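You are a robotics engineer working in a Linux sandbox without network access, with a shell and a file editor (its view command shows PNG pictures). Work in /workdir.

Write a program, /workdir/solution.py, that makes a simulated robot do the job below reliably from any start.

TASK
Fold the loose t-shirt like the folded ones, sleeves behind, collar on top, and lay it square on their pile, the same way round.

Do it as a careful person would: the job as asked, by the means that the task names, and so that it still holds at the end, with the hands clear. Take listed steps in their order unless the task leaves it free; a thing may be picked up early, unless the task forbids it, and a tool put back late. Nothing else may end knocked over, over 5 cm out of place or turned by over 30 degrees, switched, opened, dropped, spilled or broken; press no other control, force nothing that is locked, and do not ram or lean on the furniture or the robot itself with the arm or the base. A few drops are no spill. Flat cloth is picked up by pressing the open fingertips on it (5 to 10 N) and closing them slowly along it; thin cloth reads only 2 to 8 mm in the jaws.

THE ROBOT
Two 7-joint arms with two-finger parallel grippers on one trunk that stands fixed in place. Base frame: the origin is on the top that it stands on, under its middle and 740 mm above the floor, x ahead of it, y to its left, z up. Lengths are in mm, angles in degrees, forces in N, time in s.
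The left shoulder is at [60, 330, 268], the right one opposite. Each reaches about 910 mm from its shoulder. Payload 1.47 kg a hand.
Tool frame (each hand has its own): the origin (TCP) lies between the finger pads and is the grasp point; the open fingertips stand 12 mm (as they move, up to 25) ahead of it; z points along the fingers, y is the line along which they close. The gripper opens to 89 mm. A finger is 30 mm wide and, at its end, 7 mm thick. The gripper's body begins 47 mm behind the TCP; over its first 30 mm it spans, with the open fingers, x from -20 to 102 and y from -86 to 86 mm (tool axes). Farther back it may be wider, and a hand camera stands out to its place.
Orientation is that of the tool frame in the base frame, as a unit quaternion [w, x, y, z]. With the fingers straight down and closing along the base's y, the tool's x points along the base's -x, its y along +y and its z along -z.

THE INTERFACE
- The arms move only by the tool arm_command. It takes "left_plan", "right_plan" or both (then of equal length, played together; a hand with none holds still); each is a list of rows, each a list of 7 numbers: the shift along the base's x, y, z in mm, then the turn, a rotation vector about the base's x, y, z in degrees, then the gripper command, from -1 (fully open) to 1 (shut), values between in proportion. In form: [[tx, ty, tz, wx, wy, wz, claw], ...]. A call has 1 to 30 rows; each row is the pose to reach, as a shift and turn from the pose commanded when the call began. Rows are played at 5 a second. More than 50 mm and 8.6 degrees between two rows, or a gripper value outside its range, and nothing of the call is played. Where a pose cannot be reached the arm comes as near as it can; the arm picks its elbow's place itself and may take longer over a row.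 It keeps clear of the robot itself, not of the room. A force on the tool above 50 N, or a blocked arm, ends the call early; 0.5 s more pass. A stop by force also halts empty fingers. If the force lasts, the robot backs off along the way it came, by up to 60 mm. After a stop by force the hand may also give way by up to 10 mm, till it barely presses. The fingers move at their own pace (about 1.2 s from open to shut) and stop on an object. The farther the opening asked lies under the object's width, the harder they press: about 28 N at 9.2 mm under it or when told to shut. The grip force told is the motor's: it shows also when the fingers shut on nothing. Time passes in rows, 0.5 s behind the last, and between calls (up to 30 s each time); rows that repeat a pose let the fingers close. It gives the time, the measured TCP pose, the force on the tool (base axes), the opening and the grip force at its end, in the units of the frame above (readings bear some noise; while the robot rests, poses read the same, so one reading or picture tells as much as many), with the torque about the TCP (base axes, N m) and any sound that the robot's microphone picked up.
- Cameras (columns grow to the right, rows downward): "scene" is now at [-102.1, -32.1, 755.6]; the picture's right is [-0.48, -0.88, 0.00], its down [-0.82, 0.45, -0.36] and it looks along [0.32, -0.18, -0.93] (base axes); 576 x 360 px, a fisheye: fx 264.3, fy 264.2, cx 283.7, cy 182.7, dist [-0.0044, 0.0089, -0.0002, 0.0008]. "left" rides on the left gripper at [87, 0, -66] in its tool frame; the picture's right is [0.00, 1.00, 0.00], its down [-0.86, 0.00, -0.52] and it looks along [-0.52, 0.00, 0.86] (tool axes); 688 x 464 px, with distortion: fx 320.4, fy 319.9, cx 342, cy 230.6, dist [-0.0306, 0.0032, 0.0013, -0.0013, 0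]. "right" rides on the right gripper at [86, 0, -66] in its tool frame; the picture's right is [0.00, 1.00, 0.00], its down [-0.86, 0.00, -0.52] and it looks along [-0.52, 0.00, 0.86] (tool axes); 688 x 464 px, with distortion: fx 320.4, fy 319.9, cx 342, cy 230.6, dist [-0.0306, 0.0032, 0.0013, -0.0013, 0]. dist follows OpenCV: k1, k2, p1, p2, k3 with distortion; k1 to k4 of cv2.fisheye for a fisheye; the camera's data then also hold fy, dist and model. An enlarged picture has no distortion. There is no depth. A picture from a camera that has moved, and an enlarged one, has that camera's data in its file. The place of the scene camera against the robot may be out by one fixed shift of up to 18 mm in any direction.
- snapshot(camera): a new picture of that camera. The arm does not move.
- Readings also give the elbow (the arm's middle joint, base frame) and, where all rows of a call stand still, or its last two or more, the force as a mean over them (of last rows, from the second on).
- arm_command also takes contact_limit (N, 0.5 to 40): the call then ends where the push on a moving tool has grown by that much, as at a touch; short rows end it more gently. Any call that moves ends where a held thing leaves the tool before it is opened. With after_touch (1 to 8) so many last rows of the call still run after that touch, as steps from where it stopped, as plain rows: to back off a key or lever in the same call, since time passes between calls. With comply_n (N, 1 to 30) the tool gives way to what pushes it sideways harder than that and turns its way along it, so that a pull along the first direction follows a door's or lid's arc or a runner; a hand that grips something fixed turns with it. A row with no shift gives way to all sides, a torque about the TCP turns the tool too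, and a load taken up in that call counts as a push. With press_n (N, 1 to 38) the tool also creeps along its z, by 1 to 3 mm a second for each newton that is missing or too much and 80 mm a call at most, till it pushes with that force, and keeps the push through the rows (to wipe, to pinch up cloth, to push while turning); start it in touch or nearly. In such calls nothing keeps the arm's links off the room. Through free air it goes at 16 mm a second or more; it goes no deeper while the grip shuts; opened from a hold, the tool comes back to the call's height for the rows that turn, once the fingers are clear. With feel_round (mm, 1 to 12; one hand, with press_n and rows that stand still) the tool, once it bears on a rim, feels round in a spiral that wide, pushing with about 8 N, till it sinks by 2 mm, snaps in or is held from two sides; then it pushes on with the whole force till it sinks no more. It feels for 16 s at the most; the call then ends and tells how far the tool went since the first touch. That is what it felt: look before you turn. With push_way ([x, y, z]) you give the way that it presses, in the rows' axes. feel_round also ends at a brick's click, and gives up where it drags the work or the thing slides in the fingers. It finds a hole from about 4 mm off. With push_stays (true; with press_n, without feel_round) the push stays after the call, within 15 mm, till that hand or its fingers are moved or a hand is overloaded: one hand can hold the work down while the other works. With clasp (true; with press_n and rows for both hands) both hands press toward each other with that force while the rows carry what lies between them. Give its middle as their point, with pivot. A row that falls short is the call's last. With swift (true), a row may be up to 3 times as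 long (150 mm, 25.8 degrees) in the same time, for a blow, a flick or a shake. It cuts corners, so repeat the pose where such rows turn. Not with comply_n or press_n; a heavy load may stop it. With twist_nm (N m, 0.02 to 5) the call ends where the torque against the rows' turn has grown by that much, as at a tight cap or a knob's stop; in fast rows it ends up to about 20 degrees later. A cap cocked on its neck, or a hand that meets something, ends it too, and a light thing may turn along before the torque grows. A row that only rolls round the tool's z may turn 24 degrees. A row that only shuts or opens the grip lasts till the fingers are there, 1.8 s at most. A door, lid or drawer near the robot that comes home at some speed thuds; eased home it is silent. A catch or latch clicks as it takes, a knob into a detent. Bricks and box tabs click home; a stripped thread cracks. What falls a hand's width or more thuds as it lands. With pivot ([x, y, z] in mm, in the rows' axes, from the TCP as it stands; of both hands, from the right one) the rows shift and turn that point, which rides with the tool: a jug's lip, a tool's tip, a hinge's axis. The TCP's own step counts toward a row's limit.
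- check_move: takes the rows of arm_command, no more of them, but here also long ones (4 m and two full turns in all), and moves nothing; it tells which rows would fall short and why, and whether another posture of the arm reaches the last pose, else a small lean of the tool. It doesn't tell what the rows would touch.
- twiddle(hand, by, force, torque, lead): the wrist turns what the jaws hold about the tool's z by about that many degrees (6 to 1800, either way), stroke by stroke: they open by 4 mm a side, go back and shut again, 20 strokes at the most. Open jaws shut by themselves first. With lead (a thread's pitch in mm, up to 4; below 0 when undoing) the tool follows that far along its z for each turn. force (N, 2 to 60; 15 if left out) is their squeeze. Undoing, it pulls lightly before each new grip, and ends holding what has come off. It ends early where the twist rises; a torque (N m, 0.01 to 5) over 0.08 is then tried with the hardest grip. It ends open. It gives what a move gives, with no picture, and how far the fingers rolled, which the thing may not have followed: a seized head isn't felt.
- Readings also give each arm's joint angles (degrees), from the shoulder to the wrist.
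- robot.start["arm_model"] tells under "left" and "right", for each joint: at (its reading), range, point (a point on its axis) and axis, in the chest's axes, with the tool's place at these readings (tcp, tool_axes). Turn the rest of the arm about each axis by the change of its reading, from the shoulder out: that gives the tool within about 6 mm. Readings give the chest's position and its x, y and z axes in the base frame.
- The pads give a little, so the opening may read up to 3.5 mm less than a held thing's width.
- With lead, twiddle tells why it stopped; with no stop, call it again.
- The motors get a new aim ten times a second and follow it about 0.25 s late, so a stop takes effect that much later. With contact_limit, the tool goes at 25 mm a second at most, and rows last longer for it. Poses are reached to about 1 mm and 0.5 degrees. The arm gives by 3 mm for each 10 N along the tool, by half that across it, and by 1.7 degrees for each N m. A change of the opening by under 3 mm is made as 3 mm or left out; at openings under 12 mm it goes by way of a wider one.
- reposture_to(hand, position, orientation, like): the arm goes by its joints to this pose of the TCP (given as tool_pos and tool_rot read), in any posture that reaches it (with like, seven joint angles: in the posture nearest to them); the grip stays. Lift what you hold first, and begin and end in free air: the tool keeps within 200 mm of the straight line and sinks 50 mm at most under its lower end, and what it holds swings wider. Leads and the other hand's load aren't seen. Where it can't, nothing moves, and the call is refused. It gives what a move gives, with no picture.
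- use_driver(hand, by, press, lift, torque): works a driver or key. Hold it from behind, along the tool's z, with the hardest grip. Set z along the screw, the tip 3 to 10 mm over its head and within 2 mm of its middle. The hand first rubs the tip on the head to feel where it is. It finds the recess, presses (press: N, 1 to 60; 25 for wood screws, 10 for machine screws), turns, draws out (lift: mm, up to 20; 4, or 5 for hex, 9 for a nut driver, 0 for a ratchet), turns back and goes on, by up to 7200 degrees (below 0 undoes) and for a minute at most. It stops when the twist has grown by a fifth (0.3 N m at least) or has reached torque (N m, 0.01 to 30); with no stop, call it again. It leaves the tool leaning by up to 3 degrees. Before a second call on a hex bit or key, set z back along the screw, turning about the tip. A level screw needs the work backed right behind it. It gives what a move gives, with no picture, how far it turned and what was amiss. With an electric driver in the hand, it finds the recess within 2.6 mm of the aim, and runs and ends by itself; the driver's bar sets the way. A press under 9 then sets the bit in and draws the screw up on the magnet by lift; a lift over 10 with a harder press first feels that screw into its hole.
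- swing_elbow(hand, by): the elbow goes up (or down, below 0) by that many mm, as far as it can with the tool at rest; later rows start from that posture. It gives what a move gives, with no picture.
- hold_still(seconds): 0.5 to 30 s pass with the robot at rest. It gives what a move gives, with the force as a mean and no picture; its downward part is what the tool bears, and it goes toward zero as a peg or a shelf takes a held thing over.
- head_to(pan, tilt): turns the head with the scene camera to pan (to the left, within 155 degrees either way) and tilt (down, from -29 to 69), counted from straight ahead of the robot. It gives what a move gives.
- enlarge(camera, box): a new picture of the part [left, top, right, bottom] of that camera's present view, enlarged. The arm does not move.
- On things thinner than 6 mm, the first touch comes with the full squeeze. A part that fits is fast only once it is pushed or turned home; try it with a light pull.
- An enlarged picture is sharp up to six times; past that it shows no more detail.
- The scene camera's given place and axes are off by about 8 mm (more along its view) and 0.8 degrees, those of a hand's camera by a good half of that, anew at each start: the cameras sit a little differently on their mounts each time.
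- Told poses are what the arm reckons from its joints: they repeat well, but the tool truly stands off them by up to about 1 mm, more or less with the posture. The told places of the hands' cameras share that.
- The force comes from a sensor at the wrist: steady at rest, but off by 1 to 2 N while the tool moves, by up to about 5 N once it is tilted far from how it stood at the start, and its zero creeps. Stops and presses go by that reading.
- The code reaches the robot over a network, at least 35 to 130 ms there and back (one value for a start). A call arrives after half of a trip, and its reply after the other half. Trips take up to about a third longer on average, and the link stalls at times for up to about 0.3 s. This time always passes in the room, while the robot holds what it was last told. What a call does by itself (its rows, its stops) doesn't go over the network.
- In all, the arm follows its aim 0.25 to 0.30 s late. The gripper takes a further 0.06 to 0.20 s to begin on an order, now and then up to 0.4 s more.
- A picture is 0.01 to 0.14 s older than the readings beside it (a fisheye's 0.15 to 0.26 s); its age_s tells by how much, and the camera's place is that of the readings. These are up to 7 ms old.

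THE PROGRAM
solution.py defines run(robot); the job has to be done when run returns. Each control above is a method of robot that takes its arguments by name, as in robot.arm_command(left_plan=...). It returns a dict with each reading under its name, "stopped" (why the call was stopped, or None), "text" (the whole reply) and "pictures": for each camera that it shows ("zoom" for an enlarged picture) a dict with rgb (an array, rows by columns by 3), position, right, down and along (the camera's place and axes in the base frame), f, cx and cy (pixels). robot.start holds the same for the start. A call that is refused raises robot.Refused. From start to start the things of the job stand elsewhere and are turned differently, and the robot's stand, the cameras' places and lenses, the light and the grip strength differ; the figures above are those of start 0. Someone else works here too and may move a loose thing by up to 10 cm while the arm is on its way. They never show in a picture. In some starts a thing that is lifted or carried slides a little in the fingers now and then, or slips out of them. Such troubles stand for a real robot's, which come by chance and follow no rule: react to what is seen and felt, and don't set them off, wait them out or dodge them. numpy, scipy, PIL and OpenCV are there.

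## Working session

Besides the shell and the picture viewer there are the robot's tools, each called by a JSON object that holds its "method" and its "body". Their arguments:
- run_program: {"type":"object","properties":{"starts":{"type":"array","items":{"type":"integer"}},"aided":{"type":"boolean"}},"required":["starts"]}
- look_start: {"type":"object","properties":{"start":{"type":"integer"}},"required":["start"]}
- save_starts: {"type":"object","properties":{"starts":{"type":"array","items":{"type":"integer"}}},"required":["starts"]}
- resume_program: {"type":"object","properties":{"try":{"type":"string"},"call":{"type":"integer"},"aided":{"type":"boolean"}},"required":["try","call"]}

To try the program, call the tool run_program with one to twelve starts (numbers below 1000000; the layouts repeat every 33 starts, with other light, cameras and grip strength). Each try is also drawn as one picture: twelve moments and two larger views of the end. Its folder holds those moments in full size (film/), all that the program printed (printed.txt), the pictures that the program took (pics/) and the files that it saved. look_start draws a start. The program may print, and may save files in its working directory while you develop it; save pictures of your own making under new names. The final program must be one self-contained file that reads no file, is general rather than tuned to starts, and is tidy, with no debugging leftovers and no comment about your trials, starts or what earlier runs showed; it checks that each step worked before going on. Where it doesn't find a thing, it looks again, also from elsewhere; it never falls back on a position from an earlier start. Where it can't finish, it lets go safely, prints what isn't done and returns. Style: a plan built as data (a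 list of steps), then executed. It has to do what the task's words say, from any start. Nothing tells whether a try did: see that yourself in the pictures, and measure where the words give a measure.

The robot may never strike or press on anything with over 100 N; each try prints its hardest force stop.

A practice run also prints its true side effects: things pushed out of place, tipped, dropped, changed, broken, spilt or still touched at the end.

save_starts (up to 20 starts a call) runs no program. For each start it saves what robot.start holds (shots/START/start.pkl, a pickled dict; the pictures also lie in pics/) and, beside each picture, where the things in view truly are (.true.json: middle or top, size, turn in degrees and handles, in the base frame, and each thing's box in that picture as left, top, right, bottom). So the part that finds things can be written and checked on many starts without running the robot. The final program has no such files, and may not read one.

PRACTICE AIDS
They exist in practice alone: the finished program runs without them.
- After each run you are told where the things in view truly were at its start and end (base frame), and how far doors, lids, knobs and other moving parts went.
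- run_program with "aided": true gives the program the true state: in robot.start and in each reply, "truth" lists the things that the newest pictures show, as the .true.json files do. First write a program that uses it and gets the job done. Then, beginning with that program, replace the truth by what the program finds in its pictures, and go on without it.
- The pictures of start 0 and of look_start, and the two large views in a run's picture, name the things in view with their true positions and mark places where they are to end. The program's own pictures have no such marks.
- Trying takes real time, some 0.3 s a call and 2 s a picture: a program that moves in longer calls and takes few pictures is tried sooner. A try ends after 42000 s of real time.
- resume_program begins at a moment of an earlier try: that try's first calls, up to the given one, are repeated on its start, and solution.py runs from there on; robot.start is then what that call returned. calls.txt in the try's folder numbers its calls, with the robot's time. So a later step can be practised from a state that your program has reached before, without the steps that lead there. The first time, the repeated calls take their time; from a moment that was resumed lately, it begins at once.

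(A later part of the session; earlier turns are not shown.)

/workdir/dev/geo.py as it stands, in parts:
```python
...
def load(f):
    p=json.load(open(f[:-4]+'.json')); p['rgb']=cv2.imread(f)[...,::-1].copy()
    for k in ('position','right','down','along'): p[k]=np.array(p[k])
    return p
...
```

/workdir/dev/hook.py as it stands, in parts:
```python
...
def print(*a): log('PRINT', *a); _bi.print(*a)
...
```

```bash
cd /workdir; cat src/e_job.py
```

```text
# ---------------------------------------------------------------- the job

class Job:
    """The steps of the job, and what they have found out so far."""

    def __init__(self, robot):
        self.arms = Arms(robot)
        self.eye = Eye(self.arms)
        self.table_end, self.walled = None, False
        self.pile = None         # where the pile is now
        self.home = None         # where it stood, once it has been slid from there
        self.site = None         # where the shirt is folded
        self.body = None         # where it has come to lie there
        self.print_to_fold = PACKET_LENGTH - PRINT_TO_COLLAR
        self.leeway = 1          # scales what passes as neat; grows with every rejection
        self.seen = None         # the shirt's shape, as long as nothing has touched it

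    # Looking and handling.

    def shape(self, near=None, z=6):
        """Finds the loose shirt, looking from other places if need be."""
        if self.seen is not None:
            return self.seen
        near = self.site.at(0, 215) if near is None else near
        for place in (near, (330, -200), (330, 200), (200, 0)):
            for _ in range(2):
                reachable = SIDE[self.eye.hand] * np.clip(SIDE[self.eye.hand] * place[1], -90, 420)
                try:
                    view = self.eye.look(np.array([np.clip(place[0], 240, 430), reachable]))
                    self.seen = Shape(view, self.pile, self.table_end, z)
                except Trouble:
                    break
                if self.seen.whole:
                    return self.seen
                place = self.seen.middle
        if self.seen is None:
            raise Lost("the loose shirt is not to be seen")
        return self.seen

    def handle(self, *alternatives, taut=False):
        """Pinches the shirt and makes a move with it. If it slips, it is laid back."""
        self.seen = None
        paths = self.arms.stage(*alternatives)
        self.arms.pinch(paths)
        try:
            if taut:
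                self.arms.play(paths, SHUT_KEY + 1, TAUT_KEY - 1)
                self.arms.pull_taut(paths, TAUT_KEY)
            self.arms.play(paths, (TAUT_KEY if taut else SHUT_KEY) + 1)
        except Trouble:
            self.arms.put_back(paths)
            raise

    def look_at_pile(self):
        outward = bearing(self.pile.origin - BASE[self.eye.hand])
        return self.eye.look(self.pile.origin, 440, outward + np.array([0, 60, -60, 120, -120]))

    def measure_pile(self):
        piles = self.look_at_pile().piles()
        piles = [pile for pile in piles if norm(pile.origin - self.pile.origin) < 130]
        if not piles:
            raise Trouble("the pile is not to be seen")
        self.pile = piles[0]

    def stack_outline(self):
        return Shape(self.look_at_pile(), None, self.table_end, STACK_HEIGHT - 8)

    def neat(self, *measures):
        """Whether every (deviation, limit) keeps within its limit."""
        if all(abs(deviation) < limit * self.leeway for deviation, limit in measures):
            return True
        self.leeway += 0.08
        return False

    def slide(self, alternatives, force):
        """Presses the fingertips on something with `force` and slides it over the table."""
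        self.seen = None
        paths = self.arms.stage(*alternatives)
        self.arms.press(paths, force)
        self.arms.play(paths, SHUT_KEY)

    def lay(self, *pairs):
        return [laying_flat(tips, self.site, self.table_end, self.walled)
                for pair in pairs for tips in shared_out(pair)]

    def stretch(self, pair):
        return [stretching(tips, self.site, self.table_end) for tips in shared_out(pair)]

    def draw(self, tip, surface=2):
        tail = drawing_line(self.pile, self.table_end, self.walled)
        return [drawing_out(hand, tip, surface, tail) for hand in SIDE]

    def spreading_moves(self, shape, last):
        """The moves that suit how the shirt lies, best first, each with its kind.

        Drawing the shirt out brings two of its far ends to light; stretching these lets a
        third hang free; laying it by two neighbours opens the hem.
        """
        hem = shape.hem()
        if hem and last == "hem laid" and shape.face_up:
            yield "laid", self.lay(*([corner, shape.end(hem[0].heading + 45 + turn)]
                                     for corner, turn in zip(hem, (-120, 120))))
        if hem and last != "hem laid":
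            yield "hem laid", self.lay(hem)
        if hem:
            yield "stretched", self.stretch([shape.end(hem[0].heading + 45 + turn)
                                             for turn in (90, -90)])
        elif last == "stretched":
            lowest = shape.end(180)
            near, far = sorted((shape.end(90), shape.end(-90)),
                               key=lambda end: norm(end.origin - lowest.origin))
            if norm(near.origin - lowest.origin) > 150:
                yield "laid", self.lay([lowest, near])
            yield "stretched", self.stretch([lowest, far])
        elif last == "drawn":
            line, width, length = shape.box(range(45, 136, 5))
            if max(width, length) > 330:
                yield "stretched", self.stretch([
                    shape.end(line.heading + 90 * (width > length) + turn) for turn in (0, 180)])
        for tip in shape.tips():
            yield "drawn", self.draw(tip)

    def lies_flat(self, shape, allowance):
        self.body, length = shape.body(self.site)
        wanted = min(SHIRT_LENGTH - 6, self.table_end + 15 - self.body.origin[0]) - allowance
        return length > wanted and all(shape.edge(self.body, side, 40, 340).min() > 135
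                                       for side in (1, -1))

    # The steps.

    def find_pile(self):
        for (x, y), hand in product(((300, 200), (240, 500), (110, 560), (400, 330)), SIDE):
            self.eye.hand = hand
            place = np.array([x, SIDE[hand] * y])
            piles = self.eye.look(place, yaws=(0, 60 * SIDE[hand])).piles()
            if piles:
                self.pile = piles[0]
                self.eye.hand = "left" if self.pile.origin[1] > 0 else "right"
                return
        raise Trouble("the pile is not to be seen")

    def survey(self):
        ahead = np.array([575, 80 * SIDE[self.eye.hand]])
        view = self.eye.look(ahead - (105, 0))
        self.table_end, self.walled = view.table_edge(ahead)
        self.arms.walls = (-np.inf, self.table_end - 10) if self.walled else (REAR, np.inf)
        self.eye.calibrate(self.pile.at(0, -PRINT_TO_MIDDLE))
        self.table_end, _ = View(view.picture, self.eye.error).table_edge(ahead)
        self.site = folding_site(self.table_end, self.walled)
        self.measure_pile()

    def clear_site(self):
        if abs(pile_corners(self.pile)[:, 1]).min() < SITE_HALF_WIDTH:
            self.fetch_pile()

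    def fetch_pile(self):
        """Slides the pile until it is seen to stand beside the folding site."""
        self.measure_pile()
        goal = berth(self.home or self.pile)
        for _ in range(4):
            if (norm(self.pile.origin - goal.origin) < 20
                    and abs(wrap(self.pile.heading - goal.heading)) < 8):
                return
            self.home = self.home or self.pile
            try:
                self.slide(sliding(way_round_base(self.pile, goal), PILE_HEIGHT), 18)
                self.pile = goal
            except NoWay:
                raise
            except Trouble:
                hand, = self.arms.courses
                self.pile = Frame(self.arms.aim[hand][:2], self.pile.heading)
                self.arms.let_go()
            self.measure_pile()
        raise Trouble("the pile does not slide")

    def spread(self):
        """Works toward a flat shirt. A move that fails twice gives way to the next best."""
        last, misses, lays = None, 0, 0
        for _ in range(45):
            shape = self.shape()
            if last == "hem laid" and shape.hem() and not shape.face_up:
                if self.lies_flat(shape, 4 * lays):
                    return
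                lays += 1
            for kind, alternatives in list(self.spreading_moves(shape, last))[misses // 2:]:
                try:
                    self.handle(*alternatives, taut=kind != "drawn")
                except NoWay:
                    continue
                except Trouble as trouble:
                    print(f"The shirt was not {kind}: {trouble}.")
                    self.arms.let_go()
                    misses += 1
                else:
                    last, misses = kind, 0
                break
            else:
                raise Undone("the shirt is out of reach")
        raise Undone("the shirt will not lie flat")

    def fold_side(self, side):
        shape = self.shape()
        self.body, length = shape.body(self.body, None if side > 0 else PILE_WIDTH / 2 - 6)
        shoulder = round(length) - 90
        half_width = shape.edge(self.body, side, 40, 60).mean()
        sleeve_end = shape.edge(self.body, side, shoulder, shoulder)[0]
        if (length < SHIRT_LENGTH - 35 or abs(half_width - HEM_WIDTH / 2) > 30
                or sleeve_end < HEM_WIDTH / 2):
            raise Undone("the shirt no longer lies flat")
        self.handle(folding_side(self.body, side, (min(175, sleeve_end - 20), shoulder),
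                                 (half_width - 16, 35)))
        if abs(self.shape(z=12).edge(self.body, side, 30, 370) - PILE_WIDTH / 2 - 10).max() > 22:
            raise Undone("the side is not folded straight")

    def fold_half(self):
        shape = self.shape(z=12)
        if not shape.face_up:
            body, length = shape.body(self.body)
            if length < SHIRT_LENGTH - 35:
                raise Undone("the folded sides no longer lie flat")
            wanted = min(self.table_end - 60, 400) - body.at(0, length / 2 - 10)[0]
            self.handle(*(folding_half(body, length, pull, cost)
                          for cost, pull in enumerate(np.linspace(max(wanted, 10), 10, 4))))
        self.packet()

    def packet(self):
        """Checks the folded shirt on the table; gives its middle and its folded edge."""
        shape = self.shape(z=15)
        for mark in shape.view.prints(20):
            middle, width, length = shape.box(mark.heading + np.arange(-30, 31))
            across, along = middle.local(mark.origin)
            if self.neat((width - PILE_WIDTH, 20), (length - PACKET_LENGTH, 16), (across, 14),
                         (length / 2 - along - PRINT_TO_COLLAR, 17),
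                         (wrap(mark.heading - middle.heading), 15)):
                self.print_to_fold = along + length / 2
                return middle, middle.shifted(0, -length / 2)
        raise Undone("the folded shirt does not match the pile")

    def turn_round(self):
        goal = packet_place(self.table_end, self.walled)
        for _ in range(4):
            middle, _ = self.packet()
            if abs(wrap(middle.heading - goal.heading)) < 20:
                return
            self.slide(turning_round(middle, goal), 5)
        raise Trouble("the folded shirt does not turn")

    def stack(self):
        middle, fold = self.packet()
        goal = self.pile.shifted(0, PACKET_LENGTH / 2 + 1 - norm(middle.origin - fold.origin))
        self.handle(*carries(fold, 0, goal, PILE_HEIGHT))

    def inspect(self):
        """Checks the shirt on the pile, and takes it down again unless it lies square."""
        outline = self.stack_outline()
        if any(norm(top.origin - self.pile.origin) < 3 for top in outline.view.piles()):
            raise Undone("the shirt is not on the pile")
        overhang = pile_distance(self.pile, outline.points).max()
        for mark in outline.view.prints(STACK_HEIGHT):
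            across, along = self.pile.local(mark.origin)
            if self.neat((overhang, 21), (across, 16), (along + 3, 20),
                         (wrap(mark.heading - self.pile.heading), 10),
                         (outline.view.roughness(self.pile), 4)):
                return
            if overhang < 110:
                fold = mark.shifted(0, -self.print_to_fold)
                place = packet_place(self.table_end, self.walled)
                with suppress(NoWay):
                    self.handle(*carries(fold, PILE_HEIGHT, place, 0))
                    raise Askew("the shirt did not lie square on the pile")
        self.handle(*(options for heading in (0, 90, -90)
                      for options in self.draw(Frame(self.pile.origin, heading), PILE_HEIGHT + 8)))
        raise Undone("the shirt came unfolded on the pile")

    def restore_pile(self):
        """Pushes the pile back until it is seen to stand where it stood."""
        if not self.home:
            return
        for pushes in range(6):
            self.pile, *size = self.stack_outline().box(self.pile.heading + np.arange(-40, 41))
            if norm(self.pile.origin - self.home.origin) < 25 + 3 * pushes:
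                if max(np.subtract(size, (PILE_WIDTH, PILE_LENGTH))) > 35:
                    raise Trouble("the shirt has shifted on the pile")
                return
            stop = next_stop(self.pile, self.home)
            paths = self.arms.stage(*pushing(self.pile, stop))
            if not self.arms.descend(paths):
                raise Trouble("something is in the fingers' way")
            self.pile = stop
            self.arms.play(paths, DOWN_KEY + 1)
        raise Trouble("the pile is not back in its place")

    def withdraw(self):
        self.arms.park()


PLAN = [
    ("find the pile", Job.find_pile, ()),
    ("measure the table and the pile", Job.survey, ()),
    ("make room to fold", Job.clear_site, ()),
    ("spread the shirt out face down", Job.spread, ()),
    ("fold the left side in", Job.fold_side, (1,)),
    ("fold the right side in", Job.fold_side, (-1,)),
    ("fold the shoulders to the hem", Job.fold_half, ()),
    ("turn the shirt the pile's way round", Job.turn_round, ()),
    ("bring the pile within reach", Job.fetch_pile, ()),
    ("lay the shirt on the pile", Job.stack, ()),
    ("check that it lies square", Job.inspect, ()),
    ("put the pile back", Job.restore_pile, ()),
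    ("take the hands away", Job.withdraw, ()),
]
RESUME_AT = {Undone: Job.spread, Askew: Job.turn_round, Lost: Job.inspect}
SETBACKS = 12


def run(robot):
    job, step = Job(robot), 0
    for _ in range(SETBACKS):
        try:
            while step < len(PLAN):
                _, action, arguments = PLAN[step]
                action(job, *arguments)
                step += 1
            print("The shirt is folded and lies on the pile.")
            return
        except (Trouble, robot.Refused) as trouble:
            print(f"Setback while trying to {PLAN[step][0]}: {trouble}.")
            if type(trouble) in RESUME_AT:
                step = [action for _, action, _ in PLAN].index(RESUME_AT[type(trouble)])
        try:
            job.arms.let_go()
        except (Trouble, robot.Refused) as trouble:
            print(f"Setback while letting go: {trouble}.")
    print("Not done:", "; ".join(name for name, _, _ in PLAN[step:]) + ".")
```

```bash
cd /workdir; cat src/c_eye.py; cat dev/hook.py; cat dev/h_fault.py; cat dev/h_var.py; cat dev/build.sh
```

```text
# ---------------------------------------------------------------- seeing

CELL = 2                 # size of a cell in the maps of the table


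class View:
    """A hand camera's picture, with `error` (shift and turn of its mount) taken out."""

    def __init__(self, picture, error=np.zeros(6)):
        self.picture = picture
        axes = np.array([picture["right"], picture["down"], picture["along"]]).T
        self.position = picture["position"] + axes @ error[:3]
        self.axes = axes @ Rotation.from_rotvec(error[3:], degrees=True).as_matrix()

    def colours(self, middle, half, z):
        """The cells of a square round `middle` at height z, and their colours."""
        steps = np.arange(-half, half, CELL)
        cells = middle + np.stack(np.meshgrid(steps, steps, indexing="ij"), axis=-1)
        rays = (np.dstack([cells, np.full(cells.shape[:2], z)]) - self.position) @ self.axes
        x, y = (rays[..., i] / np.maximum(rays[..., 2], 1) for i in (0, 1))
        picture, r2 = self.picture, np.minimum(x * x + y * y, 4)
        k1, k2, p1, p2, k3 = picture.get("dist", np.zeros(5))
        radial = 1 + r2 * (k1 + r2 * (k2 + r2 * k3))
        columns = picture["f"] * (x * radial + 2 * p1 * x * y + p2 * (r2 + 2 * x * x))
        rows = (picture.get("fy", picture["f"])
                * (y * radial + 2 * p2 * x * y + p1 * (r2 + 2 * y * y)))
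        image = cv2.GaussianBlur(np.asarray(picture["rgb"], np.float32), (0, 0), 0.6)
        return cells, cv2.remap(image, np.float32(columns + picture["cx"]),
                                np.float32(rows + picture["cy"]), cv2.INTER_LINEAR)

    def cloth(self, z, middle=None, half=520):
        """Cells at height z, which of them show red cloth, and their colours."""
        cells, colours = self.colours(self.position[:2] if middle is None else middle, half, z)
        red, green, blue = colours.transpose(2, 0, 1)
        mask = ((red - green) / (red + green + 25) > 0.17) & (
            (green - blue) / (green + blue + 25) < 0.2)
        return cells, mask, colours

    def prints(self, z):
        """Frames on the chest prints that lie in full view, heading for the collar."""
        cells, mask, _ = self.cloth(z)
        labels, count = ndimage.label(ndimage.binary_fill_holes(mask) & ~mask)
        found = []
        for label in np.flatnonzero(np.bincount(labels.ravel()) * CELL ** 2 > 1200)[1:]:
            points = cells[labels == label]
            spread = (points - points.mean(0)) @ [1, 1j]
            if 35 < abs(spread).max() < 75:
                top = np.angle(spread[abs(spread).argmax()], deg=True)
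                heading = top + wrap(np.angle((spread ** 3).sum(), deg=True) - 3 * top) / 3
                found.append(Frame(points.mean(0), heading))
        return found

    def piles(self):
        """Frames in the middle of the folded shirts that lie on top."""
        cells, mask, _ = self.cloth(PILE_HEIGHT)
        frames = [mark.shifted(0, PRINT_TO_MIDDLE) for mark in self.prints(PILE_HEIGHT)]
        return [frame for frame in frames if mask[pile_distance(frame, cells) < -12].mean() > 0.7]

    def roughness(self, pile):
        """The steepest shading on the pile's top shirt, as a multiple of its grain."""
        cells, mask, colours = self.cloth(STACK_HEIGHT, pile.origin, 150)
        across, along = pile.local(cells)
        plain = (ndimage.binary_erosion(mask, iterations=5)
                 & (abs(across) < 80) & (along > -70) & (along < 45))
        slopes = ndimage.gaussian_gradient_magnitude(np.log(colours[..., 0] + 5), 1.2)[plain]
        return np.percentile(slopes, 98) / max(np.median(slopes), 0.01) if plain.any() else np.inf

    def table_edge(self, middle):
        """How far ahead the table ends, near `middle`, and whether a plain wall follows."""
        cells, mask, colours = self.cloth(0, middle, 185)
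        shade = np.log(colours + 5)
        shade[ndimage.binary_dilation(mask, iterations=8)] = np.nan
        steps = np.ma.median(np.ma.masked_invalid(shade[4:] - shade[:-4]), axis=1)
        steps = abs(steps.filled(0)).max(1)
        first = int(np.argmax(steps > min(0.05, 0.9 * steps.max())))
        row = first + int(steps[first:first + 6].argmax()) + 2
        beyond = np.nan_to_num(shade[min(row + 6, len(shade) - 2):row + 26, :, 1])
        beyond = ndimage.uniform_filter1d(beyond, 9, axis=0)
        floor_joints = (ndimage.median_filter(beyond, (1, 11)) - beyond > 0.08).mean()
        return cells[row, 0, 0], floor_joints < 0.02


class Eye:
    """Looks straight down with one hand's camera."""

    def __init__(self, arms):
        self.arms, self.hand, self.error = arms, "left", np.zeros(6)

    def snapshot(self, hand):
        picture = self.arms.robot.snapshot(camera=hand)["pictures"][hand]
        return View(picture, self.error * (hand == self.hand))

    def look(self, xy, height=560, yaws=(0,)):
        self.arms.stage({self.hand: [
            Path(xy - 53 * direction(yaw), height - 114, yaw, 19 * direction(yaw), cost=rank)
            for rank, yaw in enumerate(yaws)]})
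        return self.snapshot(self.hand)

    def calibrate(self, mark):
        """Finds the camera's error from views of the pile's print from several sides."""
        outward = bearing(mark - BASE[self.hand])
        sightings = []
        for turn, height, aside in ((0, 520, 130), (0, 300, -90), (110, 330, 70),
                                    (110, 520, -60), (-110, 520, 60), (-110, 330, -70)):
            above = Frame(mark + 40 * direction(outward), outward + turn).at(aside, 0)
            try:
                view = self.look(above, height, [outward + turn * share for share in (1, 0.7)])
            except Trouble:
                continue
            sightings += [(view.picture, ([*seen.origin, PILE_HEIGHT] - view.position) @ view.axes)
                          for seen in view.prints(PILE_HEIGHT) if norm(seen.origin - mark) < 30]

        def misfit(unknown):
            parts = [unknown[:3] / 4, unknown[3:6] / 0.35, (unknown[6:] - mark) / 10]
            for picture, ray in sightings:
                view = View(picture, unknown[:6])
                ray = view.axes @ ray
                hit = view.position + ray * (PILE_HEIGHT - view.position[2]) / ray[2]
                parts.append(hit[:2] - unknown[6:])
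            return np.concatenate(parts)

        self.error = least_squares(misfit, np.r_[self.error, mark], loss="soft_l1").x[:6]


class Shape:
    """The outline, at height z, of the largest piece of cloth apart from `pile`."""

    def __init__(self, view, pile, table_end, z):
        cells, mask, colours = view.cloth(z)
        loose = mask & (cells[..., 0] < table_end + 60)
        if pile is not None:
            above = (view.position[2] - PILE_HEIGHT) / (view.position[2] - z)
            on_top = view.position[:2] + (cells - view.position[:2]) * above
            loose &= np.minimum(pile_distance(pile, cells), pile_distance(pile, on_top)) > 10
        labels, count = ndimage.label(ndimage.binary_opening(loose))
        sizes = np.bincount(labels.ravel(), minlength=2)[1:] * CELL ** 2
        if sizes.max() < 4000:
            raise Trouble("the loose shirt is not in view")
        shirt = ndimage.binary_fill_holes(labels == sizes.argmax() + 1)
        white = shirt & ~mask & (colours[..., 1] > 1.5 * np.median(colours[shirt][:, 1]))
        self.view, self.points = view, cells[shirt]
        self.middle = self.points.mean(0)
        self.supported = self.points[self.points[:, 0] < max(table_end - 20, self.middle[0])]
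        self.face_up = white.sum() * CELL ** 2 > 600
        self.whole = colours[ndimage.binary_dilation(shirt, iterations=3)].any(axis=1).all()

    def end(self, heading):
        """A frame on the part on the table that reaches farthest in a direction."""
        reach = self.supported @ direction(heading)
        return Frame(self.supported[reach > reach.max() - 8].mean(0), heading)

    def tips(self):
        """Frames on the parts that stick out, heading outward; long, broad ones first."""
        points, tips = self.supported, []
        while len(points) and len(tips) < 3:
            far = points[norm(points - self.middle).argmax()]
            tips.append(Frame(far, bearing(far - self.middle)))
            points = points[(points - self.middle) @ tips[-1].along
                            < 0.7 * norm(points - self.middle)]
        return sorted(tips, key=lambda tip: -norm(tip.origin - self.middle)
                      * (norm(self.points - tip.origin) < 25).sum() ** 0.4)

    def box(self, headings):
        """The smallest rectangle round nearly all of it: middle, width and length."""
        boxes = []
        for heading in headings:
            frame = Frame(self.middle, heading)
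            low, high = np.percentile(frame.local(self.points), [2, 98], axis=1)
            boxes.append((frame.shifted(*(low + high) / 2), *(high - low) / 0.96))
        return min(boxes, key=lambda box: box[1] * box[2])

    def hem(self):
        """Frames in both corners of the hem, heading outward, if it lies open; else None."""
        best, best_fill = None, 0.9
        for heading in range(-180, 180, 3):
            across, along = Frame(self.middle, heading).local(self.points)
            depth = along.max() - along
            band, behind = across[abs(depth - 37) < 25], across[abs(depth - 95) < 15]
            fill = len(band) * CELL ** 2 / (50 * (np.ptp(band) + CELL))
            near = self.points[depth < 62]
            corners = [Frame(near[(near @ direction(heading + turn)).argmax()], heading + turn)
                       for turn in (-45, 45)]
            if (fill > best_fill and len(behind) and np.ptp(behind) > HEM_WIDTH - 8
                    and abs(np.ptp(band) - HEM_WIDTH - 5) < 30
                    and abs(norm(corners[0].origin - corners[1].origin) - HEM_WIDTH + 5) < 35):
                best, best_fill = corners, fill
        return best if len(self.points) * CELL ** 2 > 52000 else None

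    def body(self, rough, left=None):
        """The shirt's frame, at its hem and heading for the neck, and its length.

        Its middle lies `left` from its left edge, or else midway between its edges.
        """
        across, along = rough.local(self.points)
        halves = [(side * across > 0) & (side * across < 80) for side in (1, -1)]
        if not all(half.any() and np.ptp(along[half]) > 150 for half in halves):
            raise Undone("the shirt is not where it was laid")
        start = np.percentile(along[abs(across) < 80], 0.5)
        band = across[abs(along - start - 80) < 30]
        waist = rough.at(band.mean() if left is None else np.percentile(band, 99) - left,
                         start + 80)
        neck = np.mean([self.points[half & (along > along[half].max() - 5)].mean(0)
                        for half in halves], axis=0)
        return Frame(waist, bearing(neck - waist)).shifted(0, -80), norm(neck - waist) + 84

    def edge(self, frame, side, first, last):
        """How far out one side lies, in bands of 20 mm along the frame."""
        across, along = frame.local(self.points)
        return np.array([np.max(side * across[abs(along - middle) < 10], initial=0)
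                         for middle in range(first, last + 1, 20)])



# ================================================================ development hooks
import time as _time, traceback as _tb, sys as _sys, builtins as _bi
np.set_printoptions(precision=1, suppress=True, linewidth=250)
_LOG = open('log.txt', 'w'); _T0 = _time.time(); G = dict(n=0, truth={}, t=0, maps=0, job=None)
def log(*a): _bi.print(*a, file=_LOG, flush=True)
def print(*a): log('PRINT', *a); _bi.print(*a)
class _R:
    def __init__(s, r): s._r = r; s.start = r.start; s.Refused = r.Refused; s.note(r.start)
    def note(s, o):
        for t in o.get('truth', []):
            if 'neck' in t: G['truth']['tee'] = t
            elif 'folded' in t['name']: G['truth']['top' if t['centre'][2] > 20 else 'low'] = t
    def __getattr__(s, name):
        def f(**k):
            t = _time.time(); G['n'] += 1
            if name == 'reposture_to' and t - _T0 > G.get('limit', 4200): raise _Stop
            try: o = getattr(s._r, name)(**k)
            except s.Refused as e: log(f"  #{G['n']} {name} REFUSED", str(e)[:200]); raise
            s.note(o); G['t'] = o.get('time', G['t'])
            hs = [h for h in SIDE if h + '_plan' in k or k.get('hand') == h]
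            if hs: log(f"  #{G['n']} {name[:4]} r{_time.time()-t:.0f} t{G['t']}", *[f"{h[0]}{np.round(o[h+'_tool_pos']).astype(int).tolist()} F{o[h+'_force']} g{o[h+'_finger_gap']} q{np.round(o[h+'_joint angles']).astype(int).tolist()}".replace(', ', ',') for h in hs],
                       *(['DQ%.0f' % abs(np.subtract(k['like'], o[hs[0] + '_joint angles'])).max()] if 'like' in k and abs(np.subtract(k['like'], o[hs[0] + '_joint angles'])).max() > 6 else []), ('STOP ' + o['stopped'][:120]) if o.get('stopped') else '')
            return o
        return f
def _wrapm(cls, name, after=None, before=None):
    old = getattr(cls, name)
    def new(self, *a, **k):
        if before: before(self, *a, **k)
        r = old(self, *a, **k)
        if after: after(self, r, *a, **k)
        return r
    setattr(cls, name, new)
Frame.__repr__ = lambda f: f"F({f.origin[0]:.1f},{f.origin[1]:.1f},{f.heading:.1f})"
def _ch(self, r, *a):
    who = [f.name for f in _tb.extract_stack()[:-2] if f.name not in ('new', 'run', 'stage', 'grip', 'handle', '<module>', '<genexpr>', '_step')][-2:]
    log(' plan', *who, 'NONE' if not r else f"cost {r[0][0]:.1f} " + ' '.join(f"{h[0]}:pc{r[0][1][h].path.cost:.1f},sw{np.degrees(r[0][1][h].swing):.0f},k{np.round(r[0][1][h].path.keys[0][:6]).astype(int).tolist()}" for h in r[0][2]))
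_wrapm(Arms, 'choices', _ch)
def savemap(view, tag, z, mid=(300, 0), half=330, pts=None):
    cells, col = view.colours(np.array(mid, float), half, z)
    im = np.clip(col * 200 / max(np.percentile(col, 85), 30), 0, 255).astype(np.uint8)[::-1, ::-1, ::-1].copy()
    if pts is not None:
        m = np.zeros(im.shape[:2], np.uint8); ij = ((cells[-1, -1] - pts) / CELL).round().astype(int); ok = ((ij >= 0) & (ij < len(m))).all(1); m[ij[ok, 0], ij[ok, 1]] = 1
        m = cv2.morphologyEx(m, cv2.MORPH_CLOSE, np.ones((2, 2)))
        cv2.drawContours(im, cv2.findContours(m, cv2.RETR_EXTERNAL, cv2.CHAIN_APPROX_NONE)[0], -1, (0, 255, 0), 1)
    G['maps'] += 1; cv2.imwrite(f"m{G['maps']:02d}_{G['n']}_{tag}.png", im)
def _sh(self, r, view, pile, end, z):
    t = G['truth'].get('tee')
    log(f" SHAPE m{G['maps']+1} #{G['n']} mid{self.middle} area{len(self.points)*4} up{self.face_up} whole{self.whole}", t and (np.array(t['own_corners']).astype(int).tolist(), t['neck'], t['lies_open'], t['top_z']))
    if t and z > 40: log(' FULL', G['truth'])
    savemap(view, G.get('step', ''), z, (300, np.clip(self.middle[1], -150, 150)), pts=self.points)
    import pickle; pickle.dump((vars(view), pile and (pile.origin, pile.heading), end, z, t), open(f"m{G['maps']:02d}.pkl", 'wb'))
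_wrapm(Shape, '__init__', _sh)
def true_pile():
    t = G['truth'].get('top'); return t and Frame(t['centre'][:2], t['yaw'] + 90)
def _mp(self, r):
    t = true_pile(); log(' PILE', self.pile, t and f"err {np.array(t.local(self.pile.origin))} {wrap(self.pile.heading-t.heading):.1f}")
_wrapm(Job, 'measure_pile', _mp)
class _Stop(Exception): pass
def _mk(name, f):
    def _step(job, *a):
        G['job'] = job; G['step'] = f.__name__
        if f.__name__ == G.get('stop'): raise _Stop
        log(f"STEP {name} #{G['n']} t{G['t']} real{_time.time()-_T0:.0f}"); f(job, *a)
        log(' STATE', dict(hand=job.eye.hand, error=job.eye.error.round(2).tolist(), **{k: v for k, v in vars(job).items() if k not in ('arms', 'eye', 'seen')}))
    _step.__name__ = f.__name__
    return _step
_run = run
def run(robot):
    r = _R(robot)
    if 'setup' in globals(): setup(r)
    for i, (n, f, a) in enumerate(PLAN):
        PLAN[i] = (n, _mk(n, f), a)
        RESUME_AT.update({k: PLAN[i][1] for k, v in RESUME_AT.items() if v is f})
    try: _run(r)
    except _Stop: pass
    except Exception: log(_tb.format_exc()); _bi.print(_tb.format_exc()[-400:])
    log(f"END t{G['t']} real{_time.time()-_T0:.0f}", G['truth'])
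_wrapm(View, 'table_edge', lambda s, r, m: log(' EDGE', r))
_wrapm(Job, 'neat', lambda s, r, *m: log(' NEAT', r, np.array([x[0] for x in m], float), s.leeway))
# self-made faults, to practise the recoveries: (move, key, hands)
def _tag(name):
    f=globals()[name]
    def g(*a,**k):
        o=f(*a,**k)
        for ps in o.values():
            for p in ps: p.kind=name
        return o
    globals()[name]=g
for _n in 'drawing_out stretching laying_flat folding_side folding_half carrying'.split(): _tag(_n)
_play=Arms.play
def _fplay(self,paths,first=1,last=None,**k):
    F=G.get('fault'); kind=getattr(list(paths.values())[0],'kind',None)
    if F and first>SHUT_KEY and last is None and kind==F[0][0]:
        _,key,hands=F.pop(0)
        if key:
            hs=[h for h in paths if h[0] in hands]; log('FAULT',kind,key,hs)
            _play(self,paths,first,key); self.send({h:[np.r_[self.aim[h][:6],g] for g in (30,30,30,0,0)] for h in hs})
            raise Trouble('it has left the tool (self-made)')
    return _play(self,paths,first,last,**k)
Arms.play=_fplay
_carries=carries
def carries(fold,surface,goal,top):
    F=G.get('fault')
    if F and F[0][0]=='miss': log('FAULT',F[0]); goal=goal.shifted(*F.pop(0)[1:])
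    return _carries(fold,surface,goal,top)
_packet=Job.packet
def _fpacket(self):
    r=_packet(self); F=G.get('fault')
    if F and F[0][0]=='reject': log('FAULT',F.pop(0)); raise Undone('self-made')
    return r
Job.packet=_fpacket
G['limit']=9000
VAR={2:[('drawing_out',5,'lr'),('stretching',6,'r')],9:[('stretching',7,'l'),('miss',28,0)],10:[('laying_flat',8,'r')],11:[('laying_flat',7,'l')],
14:[('folding_side',0,''),('folding_side',7,'r')],16:[('folding_half',10,'l')],17:[('carrying',7,'r')],22:[('carrying',9,'lr')],
19:[('reject',)],5:[('miss',0,28)],20:[('carrying',8,'lr')],12:[('carrying',11,'l')]}
#!/bin/bash
# build.sh [hook file] : writes solution.py, and dev/sol.py without hooks
cd /workdir/src; cat a_head.py tune.py b_arms.py c_eye.py d_moves.py e_job.py > ../dev/sol.py; cp ../dev/sol.py ../solution.py
for f in "$@"; do cat ../dev/$f >> ../solution.py; done; python3 -m py_compile ../solution.py
```

```bash
cd /workdir; cat dev/mock.py; cat dev/all.sh; cat dev/h_lay.py; cat dev/sub.py; cat dev/seq.py; cat dev/insp.py; ls; ls dev; ls tries 2>/dev/null | tail -30
```

```text
import sys,pickle,time,os
from sol import *; import sol
from lay import *
from why import why
V=float(os.environ.get('V',1e9))
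np.set_printoptions(precision=0,suppress=True,linewidth=200)
class Mock:
    class Refused(Exception): pass
    def __init__(s,st): s.start=pickle.load(open(f'/workdir/shots/{st}/start.pkl','rb'))
def best(A,*alts):
    r=A.choices(*alts); return r[0] if r else (np.inf,{},[])
def park(A):
    for h,c in best(A,{})[1].items(): A.reading[h+'_joint angles']=np.degrees(c.start)
P=lambda f:'(%.0f,%.0f)'%tuple(f.origin)
def test(st,only=None):
    T=truth(st); J=Job(Mock(st)); A=J.arms; pile=J.pile=Frame(T['top']['centre'][:2],T['top']['yaw']+90); walled=J.walled=pile.along[0]>0; end=J.table_end=EDGE[st]
    if walled: A.walls=(-np.inf,end-10)
    park(A); site=J.site=folding_site(end,walled); B=berth(pile); early=abs(pile_corners(pile)[:,1]).min()<245
    out=[f"{st:2d} {P(pile)}{pile.heading%360:.0f}>{P(B)}{B.heading%360:.0f}{'*'*int(early)} site{P(site)}"]
    def rec(n,*alts):
        if only and n not in only: return
        c,ch,w=best(A,*alts); x=''
        if c>30 and V<1e9:
            sol.WORST_COST=1000; c,ch,w=best(A,*alts); sol.WORST_COST=30
        for h in w: x+=h[0]*(len(w)==1)+(f'/{ch[h].path.cost:.1f}' if ch[h].path.cost>1 else '')+'s'*int(np.isfinite(ch[h].swing))
        if c>6: out.append(f'{n}:{c:.0f}{x}'+('!!!' if c>30 else ''))
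        if c>V and ch: out.append('\n'+why(A,ch)+'\n')
    c=np.array(T['tee']['centre'][:2]); a=np.array(T['tee']['own_corners'][3][:2]); tip=Frame(a,bearing(a-c)).shifted(0,30)
    J.pile=B if early else pile; tail=drawing_line(J.pile,end,walled); out.append(f'tail{P(tail)}')
    rec('draw',*J.draw(tip))
    rec('slide',*sliding(way_round_base(pile,B),42)); p=B; n=0
    while norm(p.origin-pile.origin)>25+3*n:
        q=next_stop(p,pile); n+=1; rec('back',*pushing(p,q)); p=q
        if only==['back']: out.append(P(q)+'b%.0f,e%.0f'%(pile_distance(q,np.array(list(BASE.values()))).min()-63,end-pile_corners(q)[:,0].max()))
    rec('str',stretching({'left':Frame(tail.at(0,-80),100),'right':Frame(tail.at(-410,0),-80)},site,end))
    far=min(end-45,450)
    rec('lay',*J.lay([Frame((far-230,s*152),s*135) for s in (1,-1)]))
    rec('tiplay',*J.lay([Frame((far-230,70),180),Frame((far,255),90)])); rec('sidelay',*J.lay([Frame((site.origin[0]+10,152),135),Frame((site.origin[0]+320,152),45)]))
    rec('farlay',*J.lay([Frame((far,s*152),s*45) for s in (1,-1)]))
    for s in(1,-1): rec('side',folding_side(site,s,(175,342),(140,35)))
    rec('half',*(folding_half(site,436,p,c) for c,p in enumerate(np.linspace(max(min(end-60,400)-site.origin[0]-208,10),10,4))))
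    rec('turn',*J.lay(*([Frame(site.at(s*152,0),s*135),Frame(site.at(s*235,325),s*60)] for s in(1,-1))))
    if walled: rec('spin',*turning_round(Frame(site.at(0,120),180),packet_place(end,walled)))
    rec('carry',*carries(packet_place(end,walled).shifted(0,-114),0,B,42))
    rec('down',*carries(B.shifted(0,-114),42,packet_place(end,walled),0)); J.pile=B
    rec('off',*(o for h in (0,90,-90) for o in J.draw(Frame(B.origin,h),50)))
    print(*out,flush=True)
if __name__=='__main__':
    only=[a for a in sys.argv[1:] if not a.isdigit()]
    for st in [int(a) for a in sys.argv[1:] if a.isdigit()] or sorted(EDGE): test(st,only)
#!/bin/bash
cd /workdir/dev; bash build.sh
export OMP_NUM_THREADS=1 OPENBLAS_NUM_THREADS=1
python3 mock.py 0 1 2 3 4 5 6 7 8 9 10 11 12 13 14 15 "$@" > m1.txt & python3 mock.py 16 17 18 19 20 21 22 23 24 26 27 28 29 30 31 32 "$@" > m2.txt; wait; cat m1.txt m2.txt
PILES={0:(274,341,193),1:(321,390,170),2:(253,151,191),3:(198,157,189),4:(279,409,175),5:(275,-282,357),6:(190,120,180),7:(106,-542,359),8:(221,-165,2),9:(166,545,157),10:(285,-226,23),11:(271,268,193),12:(167,511,171),13:(185,550,160),14:(259,145,176),15:(169,523,198),16:(321,382,184),17:(318,222,161),18:(275,258,152),19:(252,482,175),20:(212,513,167),21:(217,-117,27),22:(273,-402,347),23:(219,-143,16),24:(300,341,158),26:(295,279,179),27:(266,210,200),28:(233,68,165),29:(216,169,188),30:(281,512,214),31:(237,141,171),32:(265,154,160)}
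def _lay(self, r):
    if 'layout' not in G:
        G['layout']=s=min(PILES,key=lambda k:norm(self.pile.origin-PILES[k][:2])+2*abs(wrap(self.pile.heading-PILES[k][2])))
        G['fault']=list(VAR.get(s,[])); log('TUNE',s,VAR.get(s))
_wrapm(Job,'measure_pile',_lay)
def sub(fn,*pairs):
    fn='/workdir/'+fn; s=open(fn).read()
    for p in pairs:
        if len(p)==2:
            assert s.count(p[0])==1,(fn,p[0],s.count(p[0])); s=s.replace(*p)
        else:
            a=s.index(p[0]); b=s.index(p[1],a) if p[1] else len(s); s=s[:a]+p[2]+s[b:]
    open(fn,'w').write(s)
"""seq.py run width ncols starts[:first[:last]]: maps with true hem corners (blue), sleeve tips (yellow), neck (white)"""
import sys; from rl import *; import sol
run,w,n=sys.argv[1],int(sys.argv[2]),int(sys.argv[3]); rows=[]
for it in sys.argv[4:]:
    s,a,b=(it.split(':')+['',''])[:3]; r=run
    if '_' in s: r,s=s.split('_')
    fs=sorted(glob.glob(f'/workdir/runs/{r}_start{s}/m*.pkl')); a=int(a or 1); fs=fs[a-1 if a>0 else a:int(b) if b else None]; ims=[]
    for f in fs:
        v,p,end,z0,t=pickle.load(open(f,'rb')); V=View(v['picture']); vars(V).update(v)
        mid=np.array([310.,0]); sol.CELL=760/w; c,col=V.colours(mid,380,z0); k=sol.CELL; sol.CELL=2
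        im=np.clip(col*200/max(np.percentile(col,85),30),0,255).astype(np.uint8)[::-1,::-1,::-1].copy()
        if t:
            for p,colr in zip([*t['own_corners'],t['neck']],[(255,80,0)]*2+[(0,255,255)]*2+[(255,255,255)]):
                q=((c[-1,-1]-p[:2])/k)[::-1].astype(int); cv2.circle(im,tuple(map(int,q)),3,colr,-1 if p[2]<12 else 1)
        im=im[int(90/k):int(660/k),:w]; lab=s+' '+glob.glob(f[:-4]+'_*.png')[0].split('/')[-1][1:-4]
        cv2.putText(im,lab,(2,12),0,.4,(0,0,0),3); cv2.putText(im,lab,(2,12),0,.4,(0,255,255),1); ims.append(im)
    for i in range(0,len(ims),n): rows.append(np.hstack((ims[i:i+n]+[ims[0]*0]*n)[:n]))
cv2.imwrite('/workdir/view/a.png',np.vstack(rows))
import sys; from rl import *
ims=[]
for run in sys.argv[1:]:
  for d in sorted(glob.glob(f'/workdir/runs/{run}_start*')):
    L=open(d+'/log.txt').read()
    for f in sorted(glob.glob(d+'/m*inspect.png')):
        m=int(re.findall(r'/m(\d+)_',f)[0]); S,t=pk(f'{d}/m{m:02d}.pkl',52); i=L.index(f' SHAPE m{m} '); P=eval(re.findall(r' PILE (F\(.*?\))',L[:i])[-1])
        S0,_=pk(f'{d}/m{m-1:02d}.pkl'); k0=S0.view.prints(20); k0=min(k0,key=lambda k:norm(k.origin-S0.middle)); B0,w0,l0=S0.box(k0.heading+np.arange(-30,31))
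        B,w,l=S.box(P.heading+np.arange(-20,21)); a,b=B.local(S.points); out=max((abs(a)-w/2).max(),(abs(b)-l/2).max())
        c,mask,col=S.view.cloth(60,P.origin,150); a,b=P.local(c); R=ndimage.binary_erosion(mask,iterations=5)&(abs(a)<80)&(b>-70)&(b<45)
        g=ndimage.gaussian_gradient_magnitude(np.log(col[...,0]+5),1.2); ims.append(np.clip(g*R*5000,0,255).astype(np.uint8)[::-1,::-1])
        k=S.view.prints(60); q=P.local(np.array(t['corners'])[:,:2])
        print(d[14:].replace('start',''),'pkt %.0fx%.0f'%(w0,l0),np.round(B0.local(k0.origin)),'| box %.0fx%.0f'%(w,l),np.round(P.local(B.origin)),'%.0f'%wrap(B.heading-P.heading),'out %.0f over %.0f'%(out,pile_distance(P,S.points).max()),'print',k and (np.round(P.local(k[0].origin)).tolist(),round(wrap(k[0].heading-P.heading))),'rough',(np.percentile(g[R],[50,90,98])*1000).round(),'true',np.sort(q[0]).round(),np.sort(q[1]).round())
ims+=[ims[0]*0]*(-len(ims)%7); cv2.imwrite('/workdir/view/a.png',np.vstack([np.hstack(ims[i:i+7]) for i in range(0,len(ims),7)]))
__pycache__
dev
pics
runs
shots
solution.py
src
start0
view
all.sh
base0.py
base1.py
build.sh
dbg.py
ev.py
exp6.py
exp7.py
exp8.py
fin.py
geo.py
grid.py
h_drag.py
h_fault.py
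h_lay.py
h_see.py
h_var.py
h_which.py
half.py
hems.py
hook.py
iktest.py
insp.py
lay.py
m1.txt
m2.txt
maps.py
mock.py
mont.py
mont0.py
mont1.py
nth.sh
pkt.py
pre1.py
pre2.py
rl.py
scan.py
seq.py
shear.py
sidef.py
sides.py
slv.py
sol.py
src018
src020
src021
sub.py
t.py
top.py
tops.py
which.py
why.py
zoom.py
```

```bash
cd /workdir/dev; cp -r ../src src022; ls ../runs | grep 022; for s in 134 141 142 144 146 148 151 154; do echo $s $(grep -c SHAPE ../runs/022_start$s/log.txt) $(grep -o 'up[TF]' ../runs/022_start$s/log.txt | cut -c3 | tr -d '\n'); done; python3 seq.py 022 250 7 151:1:28
```

```text
022_start134
022_start137
022_start141
022_start142
022_start143
022_start144
022_start146
022_start148
022_start149
022_start151
022_start152
022_start154
134 31 FFFFFFFTTTTTTTTTTTTTTTTTTTTTTTF
141 29 FFFFFFTTTTTTTTTTTTTTTTTTTTTTT
142 33 FFFFFTTTTFFFTTTTTTTTTTTTTTTTTTTTT
144 29 FFFFFFFFFTTFFTTFFFTFTTTTTTTTT
146 31 FFFFFFFFFTTTTTTTTTTTTTTTTTTTTTT
148 30 FFFFFFFFFFFFFFFTTTTTTFTTTTTTTT
151 29 FFFFFFFTFFTTTTTTTTTTTTTTTTTTT
154 34 FFFFFFTTTTTFFFFTTTTTTTTTTTTTTTTTTT
```

View /workdir/view/a.png

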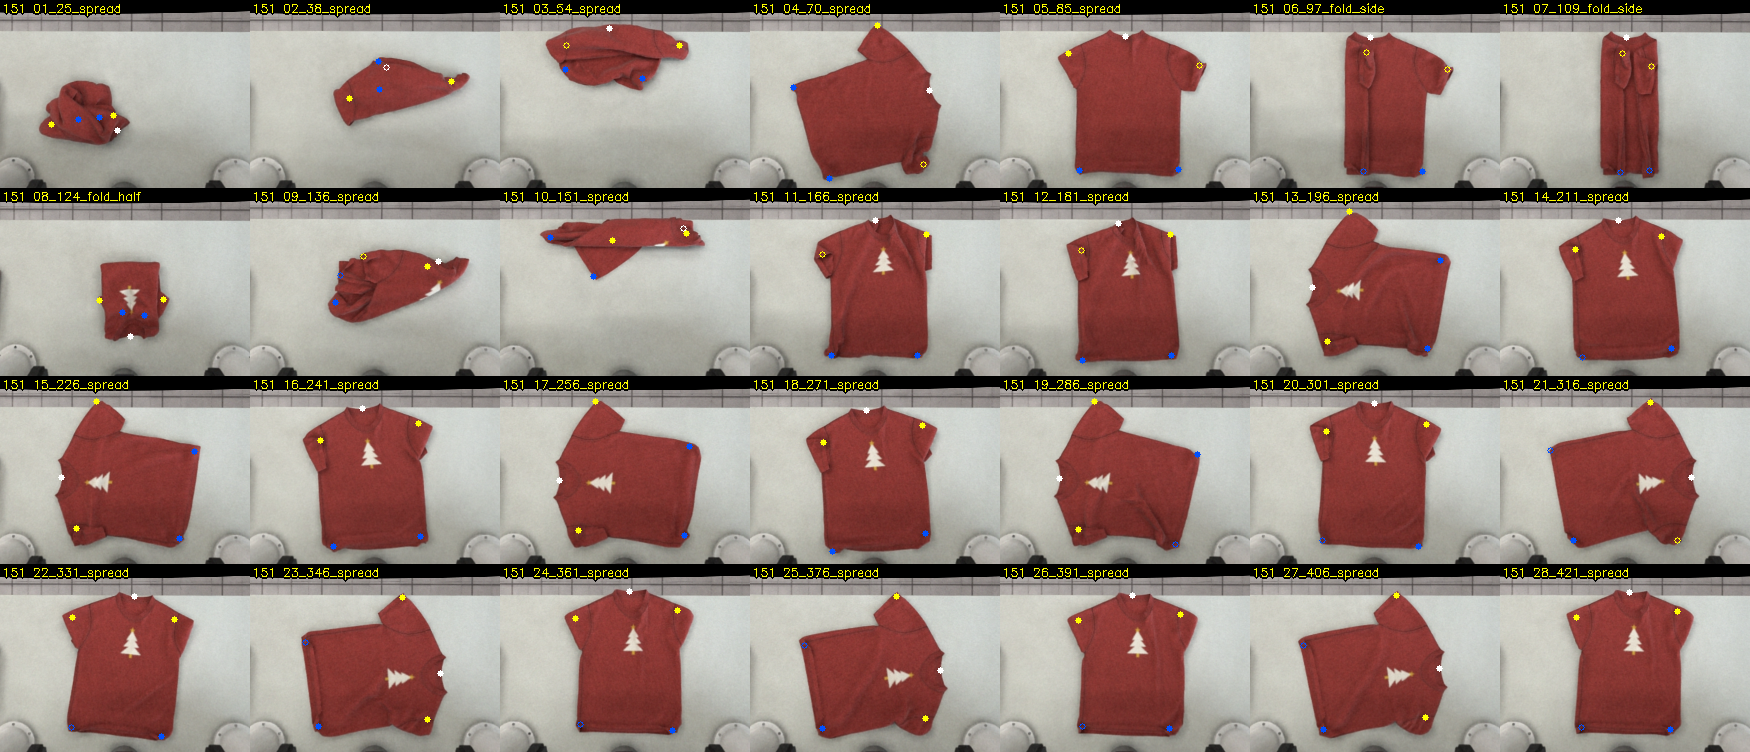

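```bash
cd /workdir/dev; grep -h PRINT ../runs/022_start*/log.txt | sort | uniq -c | sort -rn; python3 - <<'E'
import pickle
s=pickle.load(open('/workdir/shots/0/start.pkl','rb'))
print(s['arm_model']['left']['range'])
E
cat ev.py; cat why.py; grep -l "fell short" ../runs/022_start*/log.txt; cat rl.py
```

```text
      6 PRINT The shirt was not hem laid: a hand fell short of its aim.
      4 PRINT The shirt is folded and lies on the pile.
      4 PRINT Setback while trying to lay the shirt on the pile: the folded shirt does not match the pile.
      4 PRINT Setback while trying to lay the shirt on the pile: it has left the tool (self-made).
      2 PRINT The shirt was not stretched: it has left the tool (self-made).
      2 PRINT The shirt was not hem laid: it has left the tool (self-made).
      1 PRINT The shirt was not laid: the fingers caught no cloth.
      1 PRINT The shirt was not laid: a hand fell short of its aim.
      1 PRINT The shirt was not drawn: the fingers caught no cloth.
      1 PRINT The shirt was not drawn: it has left the tool (self-made).
      1 PRINT Setback while trying to fold the shoulders to the hem: the folded sides no longer lie flat.
      1 PRINT Setback while trying to fold the shoulders to the hem: the folded shirt does not match the pile.
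      1 PRINT Setback while trying to fold the shoulders to the hem: self-made.
      1 PRINT Setback while trying to fold the shoulders to the hem: it has left the tool (self-made).
      1 PRINT Setback while trying to fold the right side in: the shirt no longer lies flat.
      1 PRINT Setback while trying to fold the right side in: it has left the tool (self-made).
      1 PRINT Setback while trying to check that it lies square: the shirt did not lie square on the pile.
[[-175.0, 175.0], [-116.0, 118.0], [-175.0, 175.0], [-3.0, 181.0], [-175.0, 175.0], [-95.0, 178.0], [-175.0, 175.0]]
"""ev.py run start [from-pattern] [n]: condensed log"""
import sys,re
L=open(f'/workdir/runs/{sys.argv[1]}_start{sys.argv[2]}/log.txt').read().split('\n')
pat=sys.argv[3]; a,b=(int(x) for x in sys.argv[4:6]); i=[k for k,l in enumerate(L) if re.search(pat,l)]
i=i[int(sys.argv[6]) if len(sys.argv)>6 else 0]
for l in L[max(i-a,0):i+b+1]:
    if l.startswith(' STATE'): l=re.sub(r"'(hand|error|table_end|walled)': (\[.*?\]|[^,]*), |np.float64|'",'',l)
    print(re.sub(r' r\d+ t[\d.]+|; the commanded.*','',l)[:210])
from sol import *
def why(A,ch):
    out=[]; tr={}
    for h,C in ch.items():
        p=C.path; cn=row_counts([c.path for c in ch.values() if len(c.path.keys)==len(p.keys)])
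        c=A.chains[h]; j=C.start[None]; W={}
        for key in range(len(cn)):
            for k in sample([p],cn,key,key)[0]:
                j,e=c.solve(j,k[None],3); b=c.balls(j,k[None,6])
                for name,(v,cost) in {**c.terms(j,b,A.walls),'err':(e,e**2)}.items():
                    if cost[0]>W.get(name,(0.7,))[0]: W[name]=(cost[0],v[0],key,np.degrees(j[0]))
            if key and np.isfinite(C.swing) and k[2]>ALOFT: j=c.swinging(j,k[None],C.swing)[-1]
        if len(cn)>1 or W: out.append(f'   {h} c{C.cost:.1f} sw{np.degrees(C.swing):.0f} yaw{wrap(p.keys[0][3]):.0f} pc{p.cost:.1f} q0{np.degrees(C.start).round()}: '+' | '.join(f'{n}={w[1]:.1f}(c{w[0]:.0f} key{w[2]}'+(f' q{w[3].round()}' if n in('lim','sing') else '')+')' for n,w in W.items()))
    L,R=ch['left'].balls,ch['right'].balls
    g=norm(L[:,:,None]-R[:,None])-RADII[:,None]-RADII; n,a,b=np.unravel_index(g.argmin(),g.shape)
    if g.min()<35: out.append(f'   apart {g.min():.0f} row{n}/{len(g)} balls {a},{b}')
    return '\n'.join(out)
def terms(self,joints,balls,walls):
    margin = np.degrees(np.minimum(joints - self.limits[0], self.limits[1] - joints)); margin=(margin/JOINT_MARGINS).min(1)
    R=dict(wall=wall_clearance(balls,walls),fore=balls[:, FOREARM, 2].min(1) - 140,
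       mast=clearance(balls, RADII, MAST_BALLS[:, :3], MAST_BALLS[:, 3]),own=clearance(balls[:, HAND], RADII[HAND], balls[:, SHOULDER], RADII[SHOULDER]))
    T={k:(v,shortfall(v,22,4)) for k,v in R.items()}
    s=np.hypot(np.sin(joints[:, 1]), np.cos(joints[:, 2])); d=np.degrees(joints)
    T.update(lim=(margin,shortfall(margin,1,.2)),sing=(s,shortfall(s,.55,.1)),j4=(d[:,3],shortfall(d[:,3],50,5)),j6=(d[:,5],shortfall(d[:,5],25,7)))
    return T
Chain.terms=terms
../runs/022_start142/log.txt
../runs/022_start144/log.txt
../runs/022_start152/log.txt
"""helpers to reload what a run saw"""
import re,glob,numpy as np
from sol import *
from geo import load
F=lambda x,y,h:Frame((x,y),h)
Frame.__repr__ = lambda f: f"F({f.origin[0]:.1f},{f.origin[1]:.1f},{f.heading:.1f})"
np.set_printoptions(precision=1,suppress=True,linewidth=220)
def shapes(d):
    """[(map number, call, state, truth text)]"""
    out=[]; st=None
    for l in open(d+'/log.txt'):
        if l.startswith(' STATE'): st=eval(l[7:],dict(np=np,F=F,array=np.array))
        m=re.match(r' PILE (F\(.*?\))',l)
        if m and st: st=dict(st,pile=eval(m[1]))
        m=re.match(r' SHAPE m(\d+) #(\d+).*?whole\w+ (.*)',l)
        if m: out.append((int(m[1]),int(m[2]),st,m[3]))
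    return out
def view(d,call,st):
    f=glob.glob(f'{d}/pics/{call:03d}_*.png')[0]; return View(load(f),np.array(st['error'])*(st['hand'] in f))
def shape(d,m,z=6):
    _,call,st,t=[s for s in shapes(d) if s[0]==m][0]; return Shape(view(d,call,st),st['pile'],st['table_end'],z),st,t
import pickle
def pk(f,z=None):
    v,p,end,z0,t=pickle.load(open(f,'rb')); V=View(v['picture']); vars(V).update(v); return Shape(V,p and Frame(*p),end,z0 if z is None else z),t
```

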